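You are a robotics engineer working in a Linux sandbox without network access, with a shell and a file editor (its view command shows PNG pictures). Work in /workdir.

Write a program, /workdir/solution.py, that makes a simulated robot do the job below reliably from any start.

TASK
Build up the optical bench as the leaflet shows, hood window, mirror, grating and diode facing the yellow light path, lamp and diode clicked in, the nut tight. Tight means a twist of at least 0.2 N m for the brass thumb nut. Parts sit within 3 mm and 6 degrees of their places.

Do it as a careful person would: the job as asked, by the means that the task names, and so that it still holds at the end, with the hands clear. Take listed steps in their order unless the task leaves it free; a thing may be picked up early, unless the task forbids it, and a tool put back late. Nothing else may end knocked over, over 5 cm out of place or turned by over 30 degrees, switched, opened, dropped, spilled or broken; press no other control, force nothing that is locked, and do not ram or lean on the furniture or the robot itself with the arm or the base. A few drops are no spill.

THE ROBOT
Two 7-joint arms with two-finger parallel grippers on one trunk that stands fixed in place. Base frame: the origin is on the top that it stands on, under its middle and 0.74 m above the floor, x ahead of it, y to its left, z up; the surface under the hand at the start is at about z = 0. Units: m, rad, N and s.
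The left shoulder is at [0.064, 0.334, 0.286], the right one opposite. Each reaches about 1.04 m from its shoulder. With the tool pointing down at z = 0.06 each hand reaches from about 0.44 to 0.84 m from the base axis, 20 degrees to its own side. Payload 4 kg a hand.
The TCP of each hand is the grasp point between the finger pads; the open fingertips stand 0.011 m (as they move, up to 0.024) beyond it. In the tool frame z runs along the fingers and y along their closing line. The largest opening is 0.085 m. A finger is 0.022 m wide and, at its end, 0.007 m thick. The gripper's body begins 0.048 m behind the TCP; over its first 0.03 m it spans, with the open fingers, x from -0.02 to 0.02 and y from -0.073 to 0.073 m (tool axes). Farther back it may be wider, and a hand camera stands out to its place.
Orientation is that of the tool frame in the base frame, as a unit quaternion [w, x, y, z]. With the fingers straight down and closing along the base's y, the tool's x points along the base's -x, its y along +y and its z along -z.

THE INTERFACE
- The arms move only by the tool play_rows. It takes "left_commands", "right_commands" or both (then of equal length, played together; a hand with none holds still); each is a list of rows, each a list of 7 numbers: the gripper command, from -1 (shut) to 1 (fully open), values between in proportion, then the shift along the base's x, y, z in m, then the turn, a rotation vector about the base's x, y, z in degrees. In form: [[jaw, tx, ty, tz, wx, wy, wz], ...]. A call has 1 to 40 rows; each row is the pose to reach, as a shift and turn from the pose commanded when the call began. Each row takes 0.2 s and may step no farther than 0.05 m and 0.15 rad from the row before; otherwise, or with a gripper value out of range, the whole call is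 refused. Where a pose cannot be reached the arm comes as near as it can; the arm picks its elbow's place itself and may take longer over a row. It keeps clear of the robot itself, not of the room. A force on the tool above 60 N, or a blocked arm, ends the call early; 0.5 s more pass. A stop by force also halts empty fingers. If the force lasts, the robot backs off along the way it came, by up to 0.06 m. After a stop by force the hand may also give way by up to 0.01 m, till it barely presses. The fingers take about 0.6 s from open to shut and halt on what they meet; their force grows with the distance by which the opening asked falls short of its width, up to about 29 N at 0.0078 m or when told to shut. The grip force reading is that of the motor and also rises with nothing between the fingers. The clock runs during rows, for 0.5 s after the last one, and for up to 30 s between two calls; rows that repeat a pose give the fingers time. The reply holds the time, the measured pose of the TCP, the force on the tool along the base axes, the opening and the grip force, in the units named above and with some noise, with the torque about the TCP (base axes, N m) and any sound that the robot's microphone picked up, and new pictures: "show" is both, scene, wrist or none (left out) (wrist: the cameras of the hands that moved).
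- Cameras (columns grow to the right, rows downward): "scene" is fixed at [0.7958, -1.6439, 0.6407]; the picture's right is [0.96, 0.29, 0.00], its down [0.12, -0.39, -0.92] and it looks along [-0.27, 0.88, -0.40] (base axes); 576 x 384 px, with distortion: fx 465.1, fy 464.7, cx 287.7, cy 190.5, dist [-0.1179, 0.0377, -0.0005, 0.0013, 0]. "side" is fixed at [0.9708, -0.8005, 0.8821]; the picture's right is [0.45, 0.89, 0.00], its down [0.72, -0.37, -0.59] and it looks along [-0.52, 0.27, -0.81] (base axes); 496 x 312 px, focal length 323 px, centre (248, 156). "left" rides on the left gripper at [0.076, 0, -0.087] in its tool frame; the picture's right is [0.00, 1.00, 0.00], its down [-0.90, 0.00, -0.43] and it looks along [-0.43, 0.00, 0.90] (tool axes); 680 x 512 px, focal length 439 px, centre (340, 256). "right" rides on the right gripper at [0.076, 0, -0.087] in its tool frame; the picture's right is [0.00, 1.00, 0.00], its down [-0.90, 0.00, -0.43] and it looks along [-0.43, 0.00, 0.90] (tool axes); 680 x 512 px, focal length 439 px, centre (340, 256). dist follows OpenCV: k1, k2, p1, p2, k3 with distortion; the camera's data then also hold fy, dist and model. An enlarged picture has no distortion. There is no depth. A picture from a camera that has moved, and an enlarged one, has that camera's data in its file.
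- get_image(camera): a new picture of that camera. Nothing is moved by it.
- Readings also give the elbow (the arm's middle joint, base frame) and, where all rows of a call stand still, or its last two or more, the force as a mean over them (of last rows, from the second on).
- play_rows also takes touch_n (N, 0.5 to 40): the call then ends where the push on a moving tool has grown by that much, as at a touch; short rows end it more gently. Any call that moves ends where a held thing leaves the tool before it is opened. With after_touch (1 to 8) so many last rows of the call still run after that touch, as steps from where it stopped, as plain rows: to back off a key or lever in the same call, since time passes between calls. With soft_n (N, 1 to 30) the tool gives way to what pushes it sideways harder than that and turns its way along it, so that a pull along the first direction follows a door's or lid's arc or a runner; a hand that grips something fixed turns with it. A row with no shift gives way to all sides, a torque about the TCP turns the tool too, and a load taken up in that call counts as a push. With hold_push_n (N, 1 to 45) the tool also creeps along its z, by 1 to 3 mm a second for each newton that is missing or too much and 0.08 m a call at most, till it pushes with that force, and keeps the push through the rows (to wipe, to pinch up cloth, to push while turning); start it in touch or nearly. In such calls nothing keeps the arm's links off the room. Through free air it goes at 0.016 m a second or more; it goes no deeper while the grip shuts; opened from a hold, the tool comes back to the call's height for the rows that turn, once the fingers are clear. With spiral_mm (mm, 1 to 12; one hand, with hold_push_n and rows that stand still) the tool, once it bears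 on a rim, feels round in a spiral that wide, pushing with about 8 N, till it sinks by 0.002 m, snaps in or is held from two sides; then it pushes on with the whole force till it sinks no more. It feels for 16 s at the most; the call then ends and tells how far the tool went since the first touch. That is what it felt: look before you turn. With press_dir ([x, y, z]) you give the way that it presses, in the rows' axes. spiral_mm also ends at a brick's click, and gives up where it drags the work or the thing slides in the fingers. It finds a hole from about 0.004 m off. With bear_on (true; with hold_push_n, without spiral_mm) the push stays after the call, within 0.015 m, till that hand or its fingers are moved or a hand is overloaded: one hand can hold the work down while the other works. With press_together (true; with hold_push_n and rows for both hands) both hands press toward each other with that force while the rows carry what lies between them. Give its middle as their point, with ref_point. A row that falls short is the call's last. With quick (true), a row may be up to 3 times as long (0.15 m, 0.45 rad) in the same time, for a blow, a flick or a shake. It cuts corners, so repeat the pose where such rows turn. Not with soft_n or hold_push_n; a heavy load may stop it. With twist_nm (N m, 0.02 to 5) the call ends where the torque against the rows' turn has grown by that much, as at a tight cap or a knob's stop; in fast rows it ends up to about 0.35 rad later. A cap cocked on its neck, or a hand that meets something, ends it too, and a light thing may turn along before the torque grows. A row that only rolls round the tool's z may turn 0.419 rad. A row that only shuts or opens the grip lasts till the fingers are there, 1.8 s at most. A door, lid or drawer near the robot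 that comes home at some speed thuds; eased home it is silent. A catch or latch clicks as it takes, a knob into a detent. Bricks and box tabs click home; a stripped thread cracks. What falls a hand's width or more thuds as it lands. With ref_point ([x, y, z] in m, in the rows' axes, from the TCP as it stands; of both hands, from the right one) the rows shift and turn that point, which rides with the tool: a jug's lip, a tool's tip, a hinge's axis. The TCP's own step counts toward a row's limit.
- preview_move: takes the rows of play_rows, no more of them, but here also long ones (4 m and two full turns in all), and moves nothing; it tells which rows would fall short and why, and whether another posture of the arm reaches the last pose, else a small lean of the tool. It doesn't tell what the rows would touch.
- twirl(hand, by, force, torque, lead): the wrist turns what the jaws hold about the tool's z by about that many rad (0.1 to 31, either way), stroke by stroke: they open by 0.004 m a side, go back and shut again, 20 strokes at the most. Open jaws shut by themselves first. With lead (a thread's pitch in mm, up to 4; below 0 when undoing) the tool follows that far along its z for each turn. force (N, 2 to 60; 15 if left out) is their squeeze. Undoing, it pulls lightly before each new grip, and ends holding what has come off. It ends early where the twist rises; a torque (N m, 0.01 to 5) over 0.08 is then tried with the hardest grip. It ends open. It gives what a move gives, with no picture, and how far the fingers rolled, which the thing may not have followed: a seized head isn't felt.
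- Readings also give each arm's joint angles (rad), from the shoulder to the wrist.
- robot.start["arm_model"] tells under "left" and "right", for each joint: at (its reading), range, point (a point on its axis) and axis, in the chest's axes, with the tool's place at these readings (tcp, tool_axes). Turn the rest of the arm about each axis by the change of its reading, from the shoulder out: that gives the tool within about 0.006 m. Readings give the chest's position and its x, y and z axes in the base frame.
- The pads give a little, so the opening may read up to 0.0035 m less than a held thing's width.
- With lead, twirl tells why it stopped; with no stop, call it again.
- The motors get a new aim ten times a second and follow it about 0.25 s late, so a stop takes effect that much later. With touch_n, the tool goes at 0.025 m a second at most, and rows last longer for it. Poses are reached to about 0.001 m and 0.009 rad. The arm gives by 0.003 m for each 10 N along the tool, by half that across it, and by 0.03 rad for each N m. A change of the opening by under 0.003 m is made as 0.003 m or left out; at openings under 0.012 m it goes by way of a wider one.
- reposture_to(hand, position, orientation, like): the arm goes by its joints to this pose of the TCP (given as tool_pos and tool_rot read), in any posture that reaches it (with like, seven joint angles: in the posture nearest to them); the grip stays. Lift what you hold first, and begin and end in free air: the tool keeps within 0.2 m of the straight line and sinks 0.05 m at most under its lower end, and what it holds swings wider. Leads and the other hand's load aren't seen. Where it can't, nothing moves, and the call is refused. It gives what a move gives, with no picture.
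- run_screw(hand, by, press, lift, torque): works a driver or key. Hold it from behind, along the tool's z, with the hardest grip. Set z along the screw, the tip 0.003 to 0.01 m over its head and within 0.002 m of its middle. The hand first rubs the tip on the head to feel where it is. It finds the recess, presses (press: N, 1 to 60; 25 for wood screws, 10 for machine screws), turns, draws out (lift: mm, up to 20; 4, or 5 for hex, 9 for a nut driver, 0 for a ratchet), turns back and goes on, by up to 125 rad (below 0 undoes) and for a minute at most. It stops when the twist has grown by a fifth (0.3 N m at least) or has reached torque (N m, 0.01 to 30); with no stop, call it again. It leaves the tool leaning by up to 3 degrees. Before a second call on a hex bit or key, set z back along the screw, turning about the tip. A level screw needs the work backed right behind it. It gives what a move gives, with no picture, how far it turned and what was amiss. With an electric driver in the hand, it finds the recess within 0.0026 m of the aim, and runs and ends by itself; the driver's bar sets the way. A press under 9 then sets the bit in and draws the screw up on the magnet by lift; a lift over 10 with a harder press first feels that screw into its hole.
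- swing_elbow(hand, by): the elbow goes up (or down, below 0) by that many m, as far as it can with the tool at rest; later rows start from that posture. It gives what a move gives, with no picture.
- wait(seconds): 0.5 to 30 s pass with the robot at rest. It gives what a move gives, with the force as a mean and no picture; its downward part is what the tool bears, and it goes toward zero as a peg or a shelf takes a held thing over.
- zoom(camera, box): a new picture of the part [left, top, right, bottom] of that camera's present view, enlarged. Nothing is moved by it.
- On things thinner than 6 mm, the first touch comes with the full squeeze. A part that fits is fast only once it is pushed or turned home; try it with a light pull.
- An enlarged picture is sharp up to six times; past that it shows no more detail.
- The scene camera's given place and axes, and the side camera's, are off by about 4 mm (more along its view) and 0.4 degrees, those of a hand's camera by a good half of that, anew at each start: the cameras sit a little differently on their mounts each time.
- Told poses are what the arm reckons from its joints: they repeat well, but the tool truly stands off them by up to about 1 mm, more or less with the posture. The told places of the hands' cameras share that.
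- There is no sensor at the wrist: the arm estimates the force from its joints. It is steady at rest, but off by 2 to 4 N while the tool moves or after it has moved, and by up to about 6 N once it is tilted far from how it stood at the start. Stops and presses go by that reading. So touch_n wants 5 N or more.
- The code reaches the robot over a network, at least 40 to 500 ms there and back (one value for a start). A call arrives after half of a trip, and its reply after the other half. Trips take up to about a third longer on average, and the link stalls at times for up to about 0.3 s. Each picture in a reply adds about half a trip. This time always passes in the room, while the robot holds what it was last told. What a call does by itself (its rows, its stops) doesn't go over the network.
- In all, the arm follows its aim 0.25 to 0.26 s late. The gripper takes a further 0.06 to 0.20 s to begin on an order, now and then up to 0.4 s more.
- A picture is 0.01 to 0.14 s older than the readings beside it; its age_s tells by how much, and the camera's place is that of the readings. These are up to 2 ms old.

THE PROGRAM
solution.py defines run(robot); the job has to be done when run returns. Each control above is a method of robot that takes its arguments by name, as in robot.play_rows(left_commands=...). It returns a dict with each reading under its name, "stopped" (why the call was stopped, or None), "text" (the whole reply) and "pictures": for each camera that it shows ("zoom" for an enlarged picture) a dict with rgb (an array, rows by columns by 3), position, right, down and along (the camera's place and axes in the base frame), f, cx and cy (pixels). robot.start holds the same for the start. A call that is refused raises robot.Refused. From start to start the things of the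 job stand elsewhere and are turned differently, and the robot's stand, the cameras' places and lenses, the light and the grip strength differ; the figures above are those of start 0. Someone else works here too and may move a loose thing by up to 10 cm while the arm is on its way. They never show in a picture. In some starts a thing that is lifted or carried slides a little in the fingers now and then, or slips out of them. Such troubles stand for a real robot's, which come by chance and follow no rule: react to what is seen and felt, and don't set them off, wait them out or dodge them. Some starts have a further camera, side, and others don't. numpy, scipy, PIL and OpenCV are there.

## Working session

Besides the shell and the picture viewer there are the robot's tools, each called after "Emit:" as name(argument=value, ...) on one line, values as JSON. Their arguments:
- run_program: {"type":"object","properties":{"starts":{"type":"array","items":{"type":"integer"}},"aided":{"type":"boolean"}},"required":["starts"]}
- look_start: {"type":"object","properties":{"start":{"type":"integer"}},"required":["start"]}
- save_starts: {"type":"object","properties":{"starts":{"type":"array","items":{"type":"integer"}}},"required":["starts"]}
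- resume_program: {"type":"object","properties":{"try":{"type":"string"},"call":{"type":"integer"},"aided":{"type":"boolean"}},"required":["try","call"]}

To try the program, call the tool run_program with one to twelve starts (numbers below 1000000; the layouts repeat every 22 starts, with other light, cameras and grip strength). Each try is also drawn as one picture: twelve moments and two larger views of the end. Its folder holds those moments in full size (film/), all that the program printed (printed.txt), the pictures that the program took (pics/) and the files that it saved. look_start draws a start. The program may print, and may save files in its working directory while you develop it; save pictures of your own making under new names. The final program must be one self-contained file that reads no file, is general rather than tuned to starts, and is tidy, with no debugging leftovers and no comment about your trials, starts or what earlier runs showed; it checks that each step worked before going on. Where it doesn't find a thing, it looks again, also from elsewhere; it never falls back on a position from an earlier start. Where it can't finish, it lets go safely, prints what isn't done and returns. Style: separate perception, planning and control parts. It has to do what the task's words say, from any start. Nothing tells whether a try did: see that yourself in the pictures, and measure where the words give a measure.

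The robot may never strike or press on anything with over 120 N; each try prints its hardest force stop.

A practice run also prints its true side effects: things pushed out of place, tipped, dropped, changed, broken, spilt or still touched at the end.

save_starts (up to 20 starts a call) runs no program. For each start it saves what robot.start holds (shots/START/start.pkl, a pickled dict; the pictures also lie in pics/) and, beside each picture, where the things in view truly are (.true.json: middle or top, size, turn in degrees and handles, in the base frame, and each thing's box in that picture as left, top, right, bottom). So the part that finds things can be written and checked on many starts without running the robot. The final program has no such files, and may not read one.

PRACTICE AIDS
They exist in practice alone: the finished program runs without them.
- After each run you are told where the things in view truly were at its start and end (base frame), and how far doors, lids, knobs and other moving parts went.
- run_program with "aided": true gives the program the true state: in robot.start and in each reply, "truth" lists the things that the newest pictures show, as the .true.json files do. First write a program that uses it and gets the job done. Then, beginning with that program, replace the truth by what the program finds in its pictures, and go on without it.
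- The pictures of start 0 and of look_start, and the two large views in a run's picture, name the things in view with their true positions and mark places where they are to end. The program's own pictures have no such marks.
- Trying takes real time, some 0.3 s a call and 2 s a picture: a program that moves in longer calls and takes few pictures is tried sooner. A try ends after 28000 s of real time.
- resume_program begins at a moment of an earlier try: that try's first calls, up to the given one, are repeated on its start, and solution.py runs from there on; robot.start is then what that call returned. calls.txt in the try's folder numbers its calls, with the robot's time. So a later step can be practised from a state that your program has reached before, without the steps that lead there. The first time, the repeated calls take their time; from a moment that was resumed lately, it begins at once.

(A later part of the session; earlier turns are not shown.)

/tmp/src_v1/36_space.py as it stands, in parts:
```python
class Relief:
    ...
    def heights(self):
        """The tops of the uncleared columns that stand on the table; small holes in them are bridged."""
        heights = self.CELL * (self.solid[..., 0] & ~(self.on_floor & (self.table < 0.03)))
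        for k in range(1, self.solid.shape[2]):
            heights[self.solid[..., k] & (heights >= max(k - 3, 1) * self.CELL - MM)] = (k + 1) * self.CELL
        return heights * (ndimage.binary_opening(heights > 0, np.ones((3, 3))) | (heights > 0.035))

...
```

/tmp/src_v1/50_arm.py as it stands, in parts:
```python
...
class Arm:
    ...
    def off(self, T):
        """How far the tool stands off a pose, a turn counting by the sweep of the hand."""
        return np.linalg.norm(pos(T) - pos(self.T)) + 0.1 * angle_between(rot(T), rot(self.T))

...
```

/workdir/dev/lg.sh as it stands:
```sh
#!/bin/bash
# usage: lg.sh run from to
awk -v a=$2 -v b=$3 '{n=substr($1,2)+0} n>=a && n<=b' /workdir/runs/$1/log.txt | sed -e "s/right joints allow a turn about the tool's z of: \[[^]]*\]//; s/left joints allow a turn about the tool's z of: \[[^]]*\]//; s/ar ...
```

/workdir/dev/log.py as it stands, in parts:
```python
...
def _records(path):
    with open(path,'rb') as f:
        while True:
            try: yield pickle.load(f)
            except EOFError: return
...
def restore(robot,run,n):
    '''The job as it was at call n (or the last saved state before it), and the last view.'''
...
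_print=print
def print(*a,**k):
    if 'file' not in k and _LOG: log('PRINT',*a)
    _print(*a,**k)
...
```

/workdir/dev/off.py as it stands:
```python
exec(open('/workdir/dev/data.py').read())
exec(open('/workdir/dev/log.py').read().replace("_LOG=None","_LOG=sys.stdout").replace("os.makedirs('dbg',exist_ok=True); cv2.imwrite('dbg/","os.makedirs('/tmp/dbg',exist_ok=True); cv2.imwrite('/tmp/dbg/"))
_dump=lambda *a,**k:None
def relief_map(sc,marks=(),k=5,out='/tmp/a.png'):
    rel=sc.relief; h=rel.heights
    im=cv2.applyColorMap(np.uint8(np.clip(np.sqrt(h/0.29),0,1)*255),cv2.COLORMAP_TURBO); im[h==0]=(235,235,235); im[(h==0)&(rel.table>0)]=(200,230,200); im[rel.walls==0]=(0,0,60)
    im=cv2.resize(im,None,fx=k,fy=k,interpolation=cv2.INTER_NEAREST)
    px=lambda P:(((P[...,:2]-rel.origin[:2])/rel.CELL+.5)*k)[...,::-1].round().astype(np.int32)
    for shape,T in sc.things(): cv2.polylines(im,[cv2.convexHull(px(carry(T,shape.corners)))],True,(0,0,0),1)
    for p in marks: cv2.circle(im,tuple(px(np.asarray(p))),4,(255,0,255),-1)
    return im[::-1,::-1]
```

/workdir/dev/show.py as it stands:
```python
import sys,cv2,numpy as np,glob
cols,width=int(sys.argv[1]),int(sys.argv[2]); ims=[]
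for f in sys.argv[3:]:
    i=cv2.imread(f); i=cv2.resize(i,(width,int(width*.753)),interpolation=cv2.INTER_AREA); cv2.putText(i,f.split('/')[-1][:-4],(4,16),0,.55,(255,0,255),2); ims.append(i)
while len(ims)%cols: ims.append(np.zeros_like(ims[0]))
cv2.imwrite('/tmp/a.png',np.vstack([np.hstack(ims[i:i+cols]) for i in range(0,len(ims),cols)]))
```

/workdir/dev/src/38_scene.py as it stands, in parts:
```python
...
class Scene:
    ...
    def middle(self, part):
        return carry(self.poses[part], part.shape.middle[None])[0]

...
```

```bash
cd /workdir; dev/lg.sh 016_start29 380 560 170 | grep -v "grip 85\|bench True"; python3 dev/show.py 4 400 runs/016_start25/dbg/{272_review0,278_follow_nut}.jpg runs/016_start29/dbg/{390_follow_cell,541_review0,541_review1,219_review0,274_review0,274_review1}.jpg
```

```text
[380] == complete cell t844
[380] grasp cell None 4.0s
[380] == inspect cell t844
[387]  review cell m1.07 [1.1 0.4 0. ] 0.4deg 
[387] grasp cell w53 sp14 cost 8.5 tilt 38/38 1.3s
[388]   grip 67.0 -> 67.2 F [ 0.7 -0.5  0.8]
[389]   go q [-0.68  1.15  0.01  0.83 -0.54  0.65 -2.29] room 0.50 off 1.0 t874
[390]  follow cell False m-0.10 [0. 0. 0.] 0.0deg low -0.0 
[390] PRINT Trying again: the cell is not where it was.
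[390] == search cell t874
[397] find cell ([ 846.6, -839.4,   15.1]), [-0.01, -0.01,  1.  ])) 0.9s
[397] grasp cell w53 sp14 cost 12.5 tilt 52/52 3.5s
[397] == inspect cell t890
[404]  review cell m0.96 [-0.2  0.9  1.9] 0.8deg 
[404] grasp cell w53 sp14 cost 12.4 tilt 53/52 3.7s
[405]   grip 67.0 -> 67.2 F [ 1.  -0.3  0.7]
[407]   go q [-0.82  1.27 -0.05  0.81 -1.09  0.59  1.54] room 0.44 off 0.7 t921
[408]  follow cell True m1.29 [ 0.9 -0.3 -0. ] 0.5deg low -0.0 
[408] grasp cell w53 sp14 cost 11.9 tilt 53/52 3.5s
[411]   move touch=8 off [-0.7 -0.1  0.4] F [-0.4 -1.   1.5] w67.2 
[412]   grip 0.0 -> 52.8 F [ 0.2 -0.8  0.8]
[413]   move  off [ -7.8   7.1 -41.1] F [-0.1 -2.3 -1.9] w52.8 the arm was blocked; the comma
[414]  held cell m1.18 [ 6.9  0.8 -4.3] rot [-0. -0.  0.]
[414] place cell ('rest [-1.  0.  0.] at [ 685.7 -669.8   15. ]', 'tilt 38') 0.2s
[415] PRINT Trying again: a move fell short: None.
[417]   move touch=6 off [ 4.2 -3.8 31.3] F [-0.4 -0.4 -1.4] w52.8 
[418]   grip 62.0 -> 62.4 F [-0.3 -0.9  1.5]
[419] == search cell t950
[426] find cell ([ 826. , -822. ,   16.1]), [0.01, 0.  , 1.  ])) 0.8s
[426] grasp cell w53 sp9 cost 5.8 tilt 38/38 0.5s
[427]   grip 62.0 -> 62.4 F [-1.  -1.3  1.5]
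[429]   go q [-0.63  1.15  0.05  0.84 -0.4   0.54 -2.59] room 0.36 off 1.4 t982
[430]  follow cell True m1.23 [-0.3  1.7 -0. ] 0.9deg low -1.2 
[430] grasp cell w53 sp9 cost 5.1 tilt 38/38 0.4s
[433]   move touch=8 off [-0.4 -0.1  0. ] F [ 0.  -1.   1.8] w62.4 
[434]   grip 0.0 -> 53.2 F [-0.2 -0.4  2.8]
[435]   TEXT  | stops so far: 1 | stopped in row 6 (right hand): the held thing left the tool; the commanded pose is now the measured one
[435]   move  off [ -0.1   0.1 -10.7] F [ 0.4 -1.8  1. ] w0.0 the held thing left the tool; 
[435] PRINT Trying again: the cell has left the hand.
[435] == search cell t993
[442] find cell ([ 823.6, -819.9,   15.9]), [-0.03,  0.01,  1.  ])) 1.5s
[442] grasp cell w53 sp9 cost 6.2 tilt 36/38 0.5s
[443]   grip 62.0 -> 62.4 F [-0.9 -1.   1.2]
[445]   go q [-0.65  1.14  0.    0.81 -0.31  0.61  0.47] room 0.46 off 1.0 t1020
[446]  follow cell True m1.29 [ 0.3 -0.1  0. ] 2.0deg low -2.1 
[446] grasp cell w53 sp9 cost 5.5 tilt 37/38 0.4s
[449]   move touch=8 off [-0.2  0.5  0.3] F [ 0.1 -0.2  1.6] w62.4 
[450]   grip 0.0 -> 53.2 F [-0.2  0.2  1.2]
[451]   move  off [ -5.1   4.9 -27. ] F [ 0.5 -1.4 -1.5] w53.2 the arm was blocked; the comma
[452]  held cell m1.07 [-2.   0.8  1.8] rot [ 0. -0. -0.]
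[452] place cell ('seat', 'tilt 38') 0.0s
[453] PRINT Trying again: a move fell short: None.
[455]   go q [-0.7   0.94 -0.01  1.32 -0.76  0.59  1.29] room 0.44 off 1.0 t1042
[456]   move touch=6 off [-0.2  0.7 -0.4] F [ 0.1 -0.6 -3. ] w53.2 
[457]   grip 62.0 -> 62.8 F [ 0.4 -1.2  0.8]
[458] == search cell t1049
[465] find cell ([ 677.8, -684. ,   15.7]), [-0.01, -0.  ,  1.  ])) 0.8s
[465] grasp cell w30 sp9 cost 1.6 tilt 8/8 0.1s
[466]   grip 39.0 -> 38.8 F [ 0.3 -0.2  0.8]
[467]   go q [-0.46  1.14  0.04  0.54  0.09  1.4  -1.08] room 0.24 off 1.2 t1074
[468]  follow cell True m1.08 [-1.1 -0.7  1.3] 0.8deg low -0.0 
[468] grasp cell w30 sp9 cost 0.9 tilt 7/8 0.2s
[471]   move touch=8 off [ 0.4 -0.2  0.5] F [ 0.  -0.5  0.6] w38.8 
[472]   grip 0.0 -> 30.0 F [ 0.4 -1.1  3.4]
[473]   TEXT  | stops so far: 2 | stopped in row 6 (right hand): the held thing left the tool; the commanded pose is now the measured one
[473]   move  off [ 0.7 -0.2 -4.7] F [-0.9 -0.4  0.2] w0.0 the held thing left the tool; 
[473] PRINT Trying again: the cell has left the hand.
[473] == search cell t1084
[480] find cell ([ 674.7, -689.3,   16.2]), [-0.04,  0.01,  1.  ])) 0.9s
[480] grasp cell w30 sp9 cost 1.9 tilt 15/15 0.1s
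[481]   grip 39.0 -> 38.4 F [ 0.1 -0.1  0. ]
[482]   go q [-0.41  1.08 -0.01  0.71  0.26  1.27  2.02] room 0.41 off 0.6 t1107
[483]  follow cell True m1.27 [ 1.5  0.7 -0. ] 2.9deg low -1.1 
[483] grasp cell w30 sp9 cost 1.0 tilt 8/8 0.2s
[486]   move touch=8 off [0.2 0.  0.4] F [-0.9 -0.8  2.3] w38.4 
[487]   grip 0.0 -> 30.0 F [-0.8 -0.2  2. ]
[489]  held cell m1.16 [0.3 0.8 1.9] rot [0. 0. 0.]
[489] place cell ('seat', 'tilt 8') 0.0s
[491]   go q [-0.62  0.65  0.01  1.52  0.14  1.    1.26] room 0.85 off 0.8 t1123
[492]  held cell m1.12 [0.1 0.1 0.1] rot [-0. -0. -0.]
[494]  held cell m1.11 [-0.1 -0.1 -0.7] rot [-0. -0. -0.]
[496]   move touch=8 off [-0.3 -0.1  0.7] F [ 0.4 -2.7  0.1] w30.0 
[497]   grip 39.0 -> 39.6 F [-0.5 -0.6  1.9]
[499]  follow cell True m1.16 [ 0.1  0.5 -0. ] 1.4deg low 13.6 misfit [-0.4  0.1 -0.3] 1.3
[499] == complete nut t1139
[499] grasp nut w25 sp9 cost 5.5 tilt 29/60 0.1s
[500]   grip 34.1 -> 34.8 F [-0.4 -1.4  1. ]
[501]   go q [-0.43  1.01  0.    1.04  0.45  0.73  0.88] room 0.58 off 1.2 t1145
[502]  follow nut True m1.48 [ 2.   1.8 -0. ] 7.2deg low 1.2 
[502] grasp nut w25 sp9 cost 4.1 tilt 27/60 0.3s
[505]   move touch=8 off [-0.4 -0.2  0.3] F [ 0.6 -0.5  0.8] w34.8 
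[506]   grip 0.0 -> 25.2 F [ 0.7 -0.5  0.9]
[508]  held nut m1.35 [0.5 0.4 0.9] rot [-0. -0.  0.]
[508] place nut ('seat', 'tilt 60') 0.0s
[512]   go q [-1.26  1.    0.    1.5  -0.95  1.37  2.54] room 0.41 off 1.2 t1169
[513]  held nut m1.40 [ 0.1 -0.   0.1] rot [ 0. -0.  0.]
[515]  held nut m1.43 [-0.3  0.1  0.1] rot [-0. -0.  0.]
[517]   move touch=8 off [ 0.1 -0.5  8.3] F [-0.4 -2.2  1.1] w25.2 the force on the tool changed 
[518]   grip 34.1 -> 34.0 F [-0.5 -0.5  0.1]
[520]  follow nut True m1.31 [-0.6 -0.2 -0. ] 2.2deg low 55.5 misfit [ 0.2 -0.7  7.4] 2.0
[520] == tighten t1180
[522]   go q [-0.72  0.61 -0.01  1.52  0.    1.01  1.5 ] room 0.86 off 0.9 t1186
[523]  follow nut True m1.39 [ 1.   1.2 -0. ] 0.8deg low 55.6 misfit [-0.1  0.8  7.4] 2.2
[526]   move touch=8 off [ 0.3  0.  -0.2] F [ 0.3 -1.1  1.6] w34.0 
[527]   TEXT stops so far: 2 | fingers rolled: 17.628 | strokes: 6
[528]   TEXT stops so far: 2 | fingers rolled: 15.708 | strokes: 6
[529]   TEXT stops so far: 2 | fingers rolled: 4.835 | strokes: 5 | stopped: it turns too hard, or the strokes slip, at about 0.40 N m
[530]   TEXT stops so far: 2 | fingers rolled: 0.593 | strokes: 1
[531]   TEXT stops so far: 2 | fingers rolled: 0.593 | strokes: 2
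[532]   TEXT stops so far: 2 | fingers rolled: 0.175 | strokes: 2 | stopped: the twist at the wrist rose to the torque asked for
[533]   grip 38.4 -> 38.4 F [-0.8 -0.6  0.7]
[534] == inspect nut t1414
[541]  review nut m0.83 [-0.8 -0.6 -2.9] 179.2deg misfit [-0.2 -0.2  4.4] 178.4
[541] PRINT Trying again: the nut is not tight yet.
[541] grasp nut w25 sp9 cost 9.6 tilt 29/150 0.9s
[541] == inspect nut t1424
[547]  review nut m1.39 [ 0.3  0.1 -4.6] 178.5deg misfit [-0.1  0.  -0.2] 0.9
[547] grasp nut w25 sp9 cost 1.7 tilt 1/0 0.1s
[548]   grip 34.1 -> 33.6 F [0.2 0.5 1.4]
[549]   go q [-0.71  0.61  0.04  1.56 -0.04  0.97 -1.94] room 0.82 off 1.0 t1443
[550]  follow nut True m1.37 [-0.   0.3  0. ] 1.8deg low 47.5 misfit [-0.3  0.2 -0.2] 2.7
[550] grasp nut w25 sp9 cost 1.2 tilt 3/0 0.1s
[553]   move touch=8 off [ 0.2 -0.2 -0. ] F [-0.1 -0.1  1.8] w33.6 
[554]   grip 0.0 -> 25.6 F [ 1.5 -1.9  1.6]
[556]  held nut m1.14 [1.9 0.5 4.7] rot [ 2.3 24.4 -3.1]
[556] place nut ('seat', 'tilt 24') 0.0s
[557]   TEXT stops so far: 2 | stopped (right hand): the held thing left the tool; the commanded pose is now the measured one
[557] PRINT Trying again: a move fell short: stopped (right hand): the held thing left the tool; the commanded pose is now the measured one.
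[557] == search nut t1456
```

View /tmp/a.png

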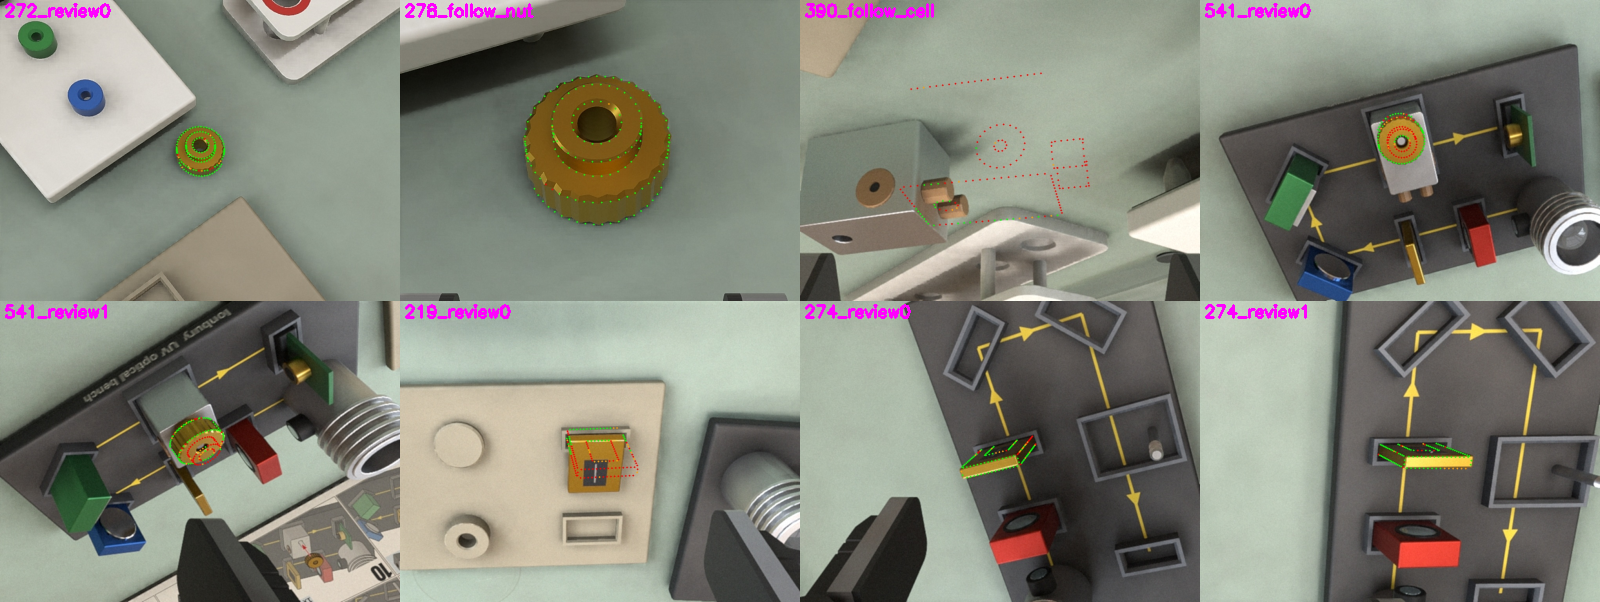

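```bash
cd /workdir; cat > /tmp/v1.py <<'EOF'
exec(open('/workdir/dev/off.py').read())
for i,(name,kw,r) in enumerate(_records('/workdir/runs/016_start29/record.pkl')):
    if i in (412,413,415,450,451,453):
        print(i,name,{k:(np.array(v)[-1] if 'commands' in k else v) for k,v in kw.items()})
        if isinstance(r,str): print(r); continue
        print('  ',r['clock'],r['right_tool_pos'],r['right_joint angles'],r['right_elbow'],r['right_contact_force'],r['right_ft_torque'],'|',[l for l in r['text'].split('\n') if not l.startswith(('left_','right_','chest','clock'))])
EOF
OMP_NUM_THREADS=1 python3 /tmp/v1.py; ls runs/016_start29/film runs/016_start29/pics | head -30
```

```text
[0] PRINT 412 play_rows {'right_commands': array([-1.,  0.,  0.,  0.,  0.,  0.,  0.])}
412 play_rows {'right_commands': array([-1.,  0.,  0.,  0.,  0.,  0.,  0.])}
[0] PRINT    933.2 [0.8329, -0.8381, 0.0287] [-0.735, 1.513, 0.091, 0.356, -0.99, 0.707, 1.234] [0.3679, -0.6159, 0.31] [0.2, -0.8, 0.8] [-0.2, -0.07, 0.02] | ["right joints allow a turn about the tool's z of: [4.363, -1.745]"]
   933.2 [0.8329, -0.8381, 0.0287] [-0.735, 1.513, 0.091, 0.356, -0.99, 0.707, 1.234] [0.3679, -0.6159, 0.31] [0.2, -0.8, 0.8] [-0.2, -0.07, 0.02] | ["right joints allow a turn about the tool's z of: [4.363, -1.745]"]
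[0] PRINT 413 play_rows {'right_commands': array([-1.  ,  0.  ,  0.  ,  0.04,  0.  ,  0.  ,  0.  ])}
413 play_rows {'right_commands': array([-1.  ,  0.  ,  0.  ,  0.04,  0.  ,  0.  ,  0.  ])}
[0] PRINT    935.8 [0.8251, -0.831, 0.0326] [-0.733, 1.478, 0.096, 0.396, -0.956, 0.735, 1.187] [0.3679, -0.6139, 0.324] [-0.1, -2.3, -1.9] [0.08, 0.04, 0.24] | ["right joints allow a turn about the tool's z of: [4.189, -1.92]", 'stops so far: 1', 'stopped in row 7 (right hand): the arm was blocked; the commanded pose is now the measured one']
   935.8 [0.8251, -0.831, 0.0326] [-0.733, 1.478, 0.096, 0.396, -0.956, 0.735, 1.187] [0.3679, -0.6139, 0.324] [-0.1, -2.3, -1.9] [0.08, 0.04, 0.24] | ["right joints allow a turn about the tool's z of: [4.189, -1.92]", 'stops so far: 1', 'stopped in row 7 (right hand): the arm was blocked; the commanded pose is now the measured one']
[0] PRINT 415 reposture_to {'hand': 'right', 'position': [0.8249406262742943, -0.8313084343344432, 0.10249896111987887], 'orientation': [0.0044621251961925994, 0.9047407322470915, -0.03775195832663465, 0.4242629921336932], 'like': [-0.7258994290243085, 1.3689427612182832, 0.12939834347619344, 0.4242282701337917, -0.9263681985558326, 0.7970023426418223, 1.1077144005574302]}
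415 reposture_to {'hand': 'right', 'position': [0.8249406262742943, -0.8313084343344432, 0.10249896111987887], 'orientation': [0.0044621251961925994, 0.9047407322470915, -0.03775195832663465, 0.4242629921336932], 'like': [-0.7258994290243085, 1.3689427612182832, 0.12939834347619344, 0.4242282701337917, -0.9263681985558326, 0.7970023426418223, 1.1077144005574302]}
[0] PRINT    939.0 [0.8148, -0.8226, 0.0468] [-0.728, 1.433, 0.122, 0.419, -0.915, 0.801, 1.101] [0.3681, -0.6108, 0.3429] [-0.3, -2.0, -3.8] [0.16, -0.14, 0.29] | ['stops so far: 1']
   939.0 [0.8148, -0.8226, 0.0468] [-0.728, 1.433, 0.122, 0.419, -0.915, 0.801, 1.101] [0.3681, -0.6108, 0.3429] [-0.3, -2.0, -3.8] [0.16, -0.14, 0.29] | ['stops so far: 1']
[0] PRINT 450 play_rows {'right_commands': array([-1.,  0.,  0.,  0.,  0.,  0.,  0.])}
450 play_rows {'right_commands': array([-1.,  0.,  0.,  0.,  0.,  0.,  0.])}
[0] PRINT    1029.5 [0.8191, -0.8182, 0.0319] [-0.634, 1.419, 0.021, 0.379, -0.307, 0.738, 0.417] [0.3921, -0.5809, 0.3491] [-0.2, 0.2, 1.2] [-0.13, 0.08, 0.11] | ["right joints allow a turn about the tool's z of: [3.491, -2.793]", 'stops so far: 1']
   1029.5 [0.8191, -0.8182, 0.0319] [-0.634, 1.419, 0.021, 0.379, -0.307, 0.738, 0.417] [0.3921, -0.5809, 0.3491] [-0.2, 0.2, 1.2] [-0.13, 0.08, 0.11] | ["right joints allow a turn about the tool's z of: [3.491, -2.793]", 'stops so far: 1']
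[0] PRINT 451 play_rows {'right_commands': array([-1.  ,  0.  ,  0.  ,  0.04,  0.  ,  0.  ,  0.  ])}
451 play_rows {'right_commands': array([-1.  ,  0.  ,  0.  ,  0.04,  0.  ,  0.  ,  0.  ])}
[0] PRINT    1032.1 [0.814, -0.8133, 0.0499] [-0.63, 1.393, 0.03, 0.367, -0.295, 0.806, 0.389] [0.3911, -0.5791, 0.36] [0.5, -1.4, -1.5] [0.11, 0.02, 0.28] | ["right joints allow a turn about the tool's z of: [3.491, -2.793]", 'stops so far: 2', 'stopped in row 7 (right hand): the arm was blocked; the commanded pose is now the measured one']
   1032.1 [0.814, -0.8133, 0.0499] [-0.63, 1.393, 0.03, 0.367, -0.295, 0.806, 0.389] [0.3911, -0.5791, 0.36] [0.5, -1.4, -1.5] [0.11, 0.02, 0.28] | ["right joints allow a turn about the tool's z of: [3.491, -2.793]", 'stops so far: 2', 'stopped in row 7 (right hand): the arm was blocked; the commanded pose is now the measured one']
[0] PRINT 453 reposture_to {'hand': 'right', 'position': [0.8141565460873539, -0.8122882425084808, 0.11893130104643902], 'orientation': [0.036506257713776705, 0.9352835773420738, -0.1795719443911232, 0.30276367002918236], 'like': [-0.6288053770041453, 1.3312079480933536, 0.0479102262232928, 0.28538363725020577, -0.2827251892818194, 0.9453417303726269, 0.3443844501055668]}
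453 reposture_to {'hand': 'right', 'position': [0.8141565460873539, -0.8122882425084808, 0.11893130104643902], 'orientation': [0.036506257713776705, 0.9352835773420738, -0.1795719443911232, 0.30276367002918236], 'like': [-0.6288053770041453, 1.3312079480933536, 0.0479102262232928, 0.28538363725020577, -0.2827251892818194, 0.9453417303726269, 0.3443844501055668]}
[0] PRINT    1036.5 [0.8068, -0.807, 0.0766] [-0.628, 1.374, 0.045, 0.3, -0.281, 0.934, 0.346] [0.3911, -0.5769, 0.368] [-1.0, -1.3, -3.3] [0.13, -0.08, 0.14] | ['stops so far: 2']
   1036.5 [0.8068, -0.807, 0.0766] [-0.628, 1.374, 0.045, 0.3, -0.281, 0.934, 0.346] [0.3911, -0.5769, 0.368] [-1.0, -1.3, -3.3] [0.13, -0.08, 0.14] | ['stops so far: 2']
runs/016_start29/film:
00_0s.png
01_60s.png
02_120s.png
03_201s.png
04_286s.png
05_456s.png
06_635s.png
07_920s.png
08_1081s.png
09_1410s.png
10_1652s.png
11_1992s.png

runs/016_start29/pics:
000_left.json
000_left.png
000_right.json
000_right.png
000_scene.json
000_scene.png
000_side.json
000_side.png
006_zoom.json
006_zoom.png
009_right.json
009_right.png
012_right.json
012_right.png
016_right.json
```

```bash
cd /workdir; cat > /tmp/v2.py <<'EOF'
exec(open('/workdir/dev/off.py').read())
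job,view=restore(None,'016_start25',272); sc=job.scene
im=relief_map(sc,[sc.middle(NUT),job.arm.limb.shoulder],k=12)
h,w=im.shape[:2]; rel=sc.relief
c=((sc.middle(NUT)[:2]-rel.origin[:2])/rel.CELL*12); r,cc=h-int(c[0]),w-int(c[1])
crop=im[max(r-300,0):r+400,max(cc-400,0):cc+300]
i,j=((sc.middle(NUT)[:2]-rel.origin[:2])/rel.CELL+.5).astype(int)
_print((rel.heights[i-12:i+13,j-12:j+13]*1e3).astype(int)[::-1,::-1])
a=cv2.imread('/workdir/runs/016_start25/film/11_1027s.png') if os.path.exists('/workdir/runs/016_start25/film/11_1027s.png') else None
cv2.imwrite('/tmp/m.png',crop)
EOF
OMP_NUM_THREADS=1 python3 /tmp/v2.py; ls runs/016_start25/film;  python3 dev/show.py 3 530 /tmp/m.png runs/016_start25/dbg/{272_review1,272_review2}.jpg runs/016_start25/film/09* runs/016_start25/dbg/{275_follow_nut,291_review0}.jpg
```

```text
[[288  56  40  32   8   0   0   0   0   0   0   0 288 288 288 288 288 288 288 288 288 288 288 288 288]
 [288  56  56  40  32  16   0   0   0   0   0   0 288 288 288 288 288 288 288 288 288 288 288 288 288]
 [288  72  64  48  40  32   8   0   0   0   0   0 288 288 288 288 288 288 288 288 288 288 288 288  40]
 [288  80  64  56  48  40  32   8   0   0   0   0   0 288 288 288 288 288 288 288 288 288 288  48   0]
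 [ 88  80  80  56  56  56  40  32   8   0   0   0   0   0 288 288 288 288 288 288 288 288  40   0   0]
 [ 88  72  80  64  56  40  40  40  32   8   0   0   0   0   0 288 288 288 288 288 288  56   0   0   0]
 [ 72  80  88 288  48  48  48  48  40  32   8   0   0   0   0   0 288 288 288 288  56   0   0   0   0]
 [ 96  88  88 288  48  64  72  56  80  40  32   8   0   0   0   0   0   0   0   0   0   0   0   0   0]
 [288  96  88  56  64  88  80  64  64  48  40  32   0   0   0   0   0   0   0   0   0   0   0   0   0]
 [104  96  64  72 288 104  88  64  72  96  80  40   0   0   0   0   0   0   0   0   0   0   0   0   0]
 [104 288  80 288  72 288  96  88  80 120  88   0   0   0   0   0   0   0   0   0   0   0   0   0   0]
 [104  80 288 288 288 288 112 104  88  80  56   0   0   0   0   0   0   0   0   0   0   0   0   0   0]
 [ 88 104 288 288 280 256 104 112 192  88   0   0   0   0   0   0   0   0   0   0   0   0   0   0   0]
 [104  96 288 288 288 280 288 120  32   0   0   0   0   0   0   0   0   0   0   0   0   0   0   0   0]
 [112 288 288 288 288 288  48  32   8   0   0   0   0   0   0   0   0   0   0   0   0   0   0   0   0]
 [120 288 288 288 288  56  48  16   8   0   0   0   0   0   0   0   0   0   0   0   0   0   0   0   0]
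 [  0 288 288  80  72  64  56  16   0   0   0   0   0   0   0   0   0   0   0   0   0   0   0   0   0]
 [  0   0  88  80  80  72   0   0   0   0   0   0   0   0   0   0   0   0   0   0   0   0   0   0   0]
 [  0   0   0  96   0   0   0   0   0   0   0   0   0   0   0   0   0   0   0   0   0   0   0   0   0]
 [  0   0   0   0   0   0   0   0   0   0   0   0   0   0   0   0   0   0   0   0   0   0   0   0   0]
 [  0   0   0   0   0   0   0   0   0   0   0   0   0   0   0   0   0   0   0   0   0   0   0   0   0]
 [  0   0   0   0   0   0   0   0   0   0   0   0   0   0   0   0   0   0   0   0   0   0   0   0   0]
 [  0   0   0   0   0   0   0   0   0   0   0   0   0   0   0   0   0   0   0   0   0   0   0   0   0]
 [  0   0   0   0   0   0   0   0   0   0   0   0   0   0   0   0   0   0   0   0   0   0   0   0   0]
 [  0   0   0   0   0   0   0   0   0   0   0   0   0   0   0   0   0   0   0   0   0   0   0   0   0]]
00_0s.png
01_26s.png
02_92s.png
03_125s.png
04_172s.png
05_247s.png
06_304s.png
07_426s.png
08_546s.png
09_680s.png
10_961s.png
11_1027s.png
```

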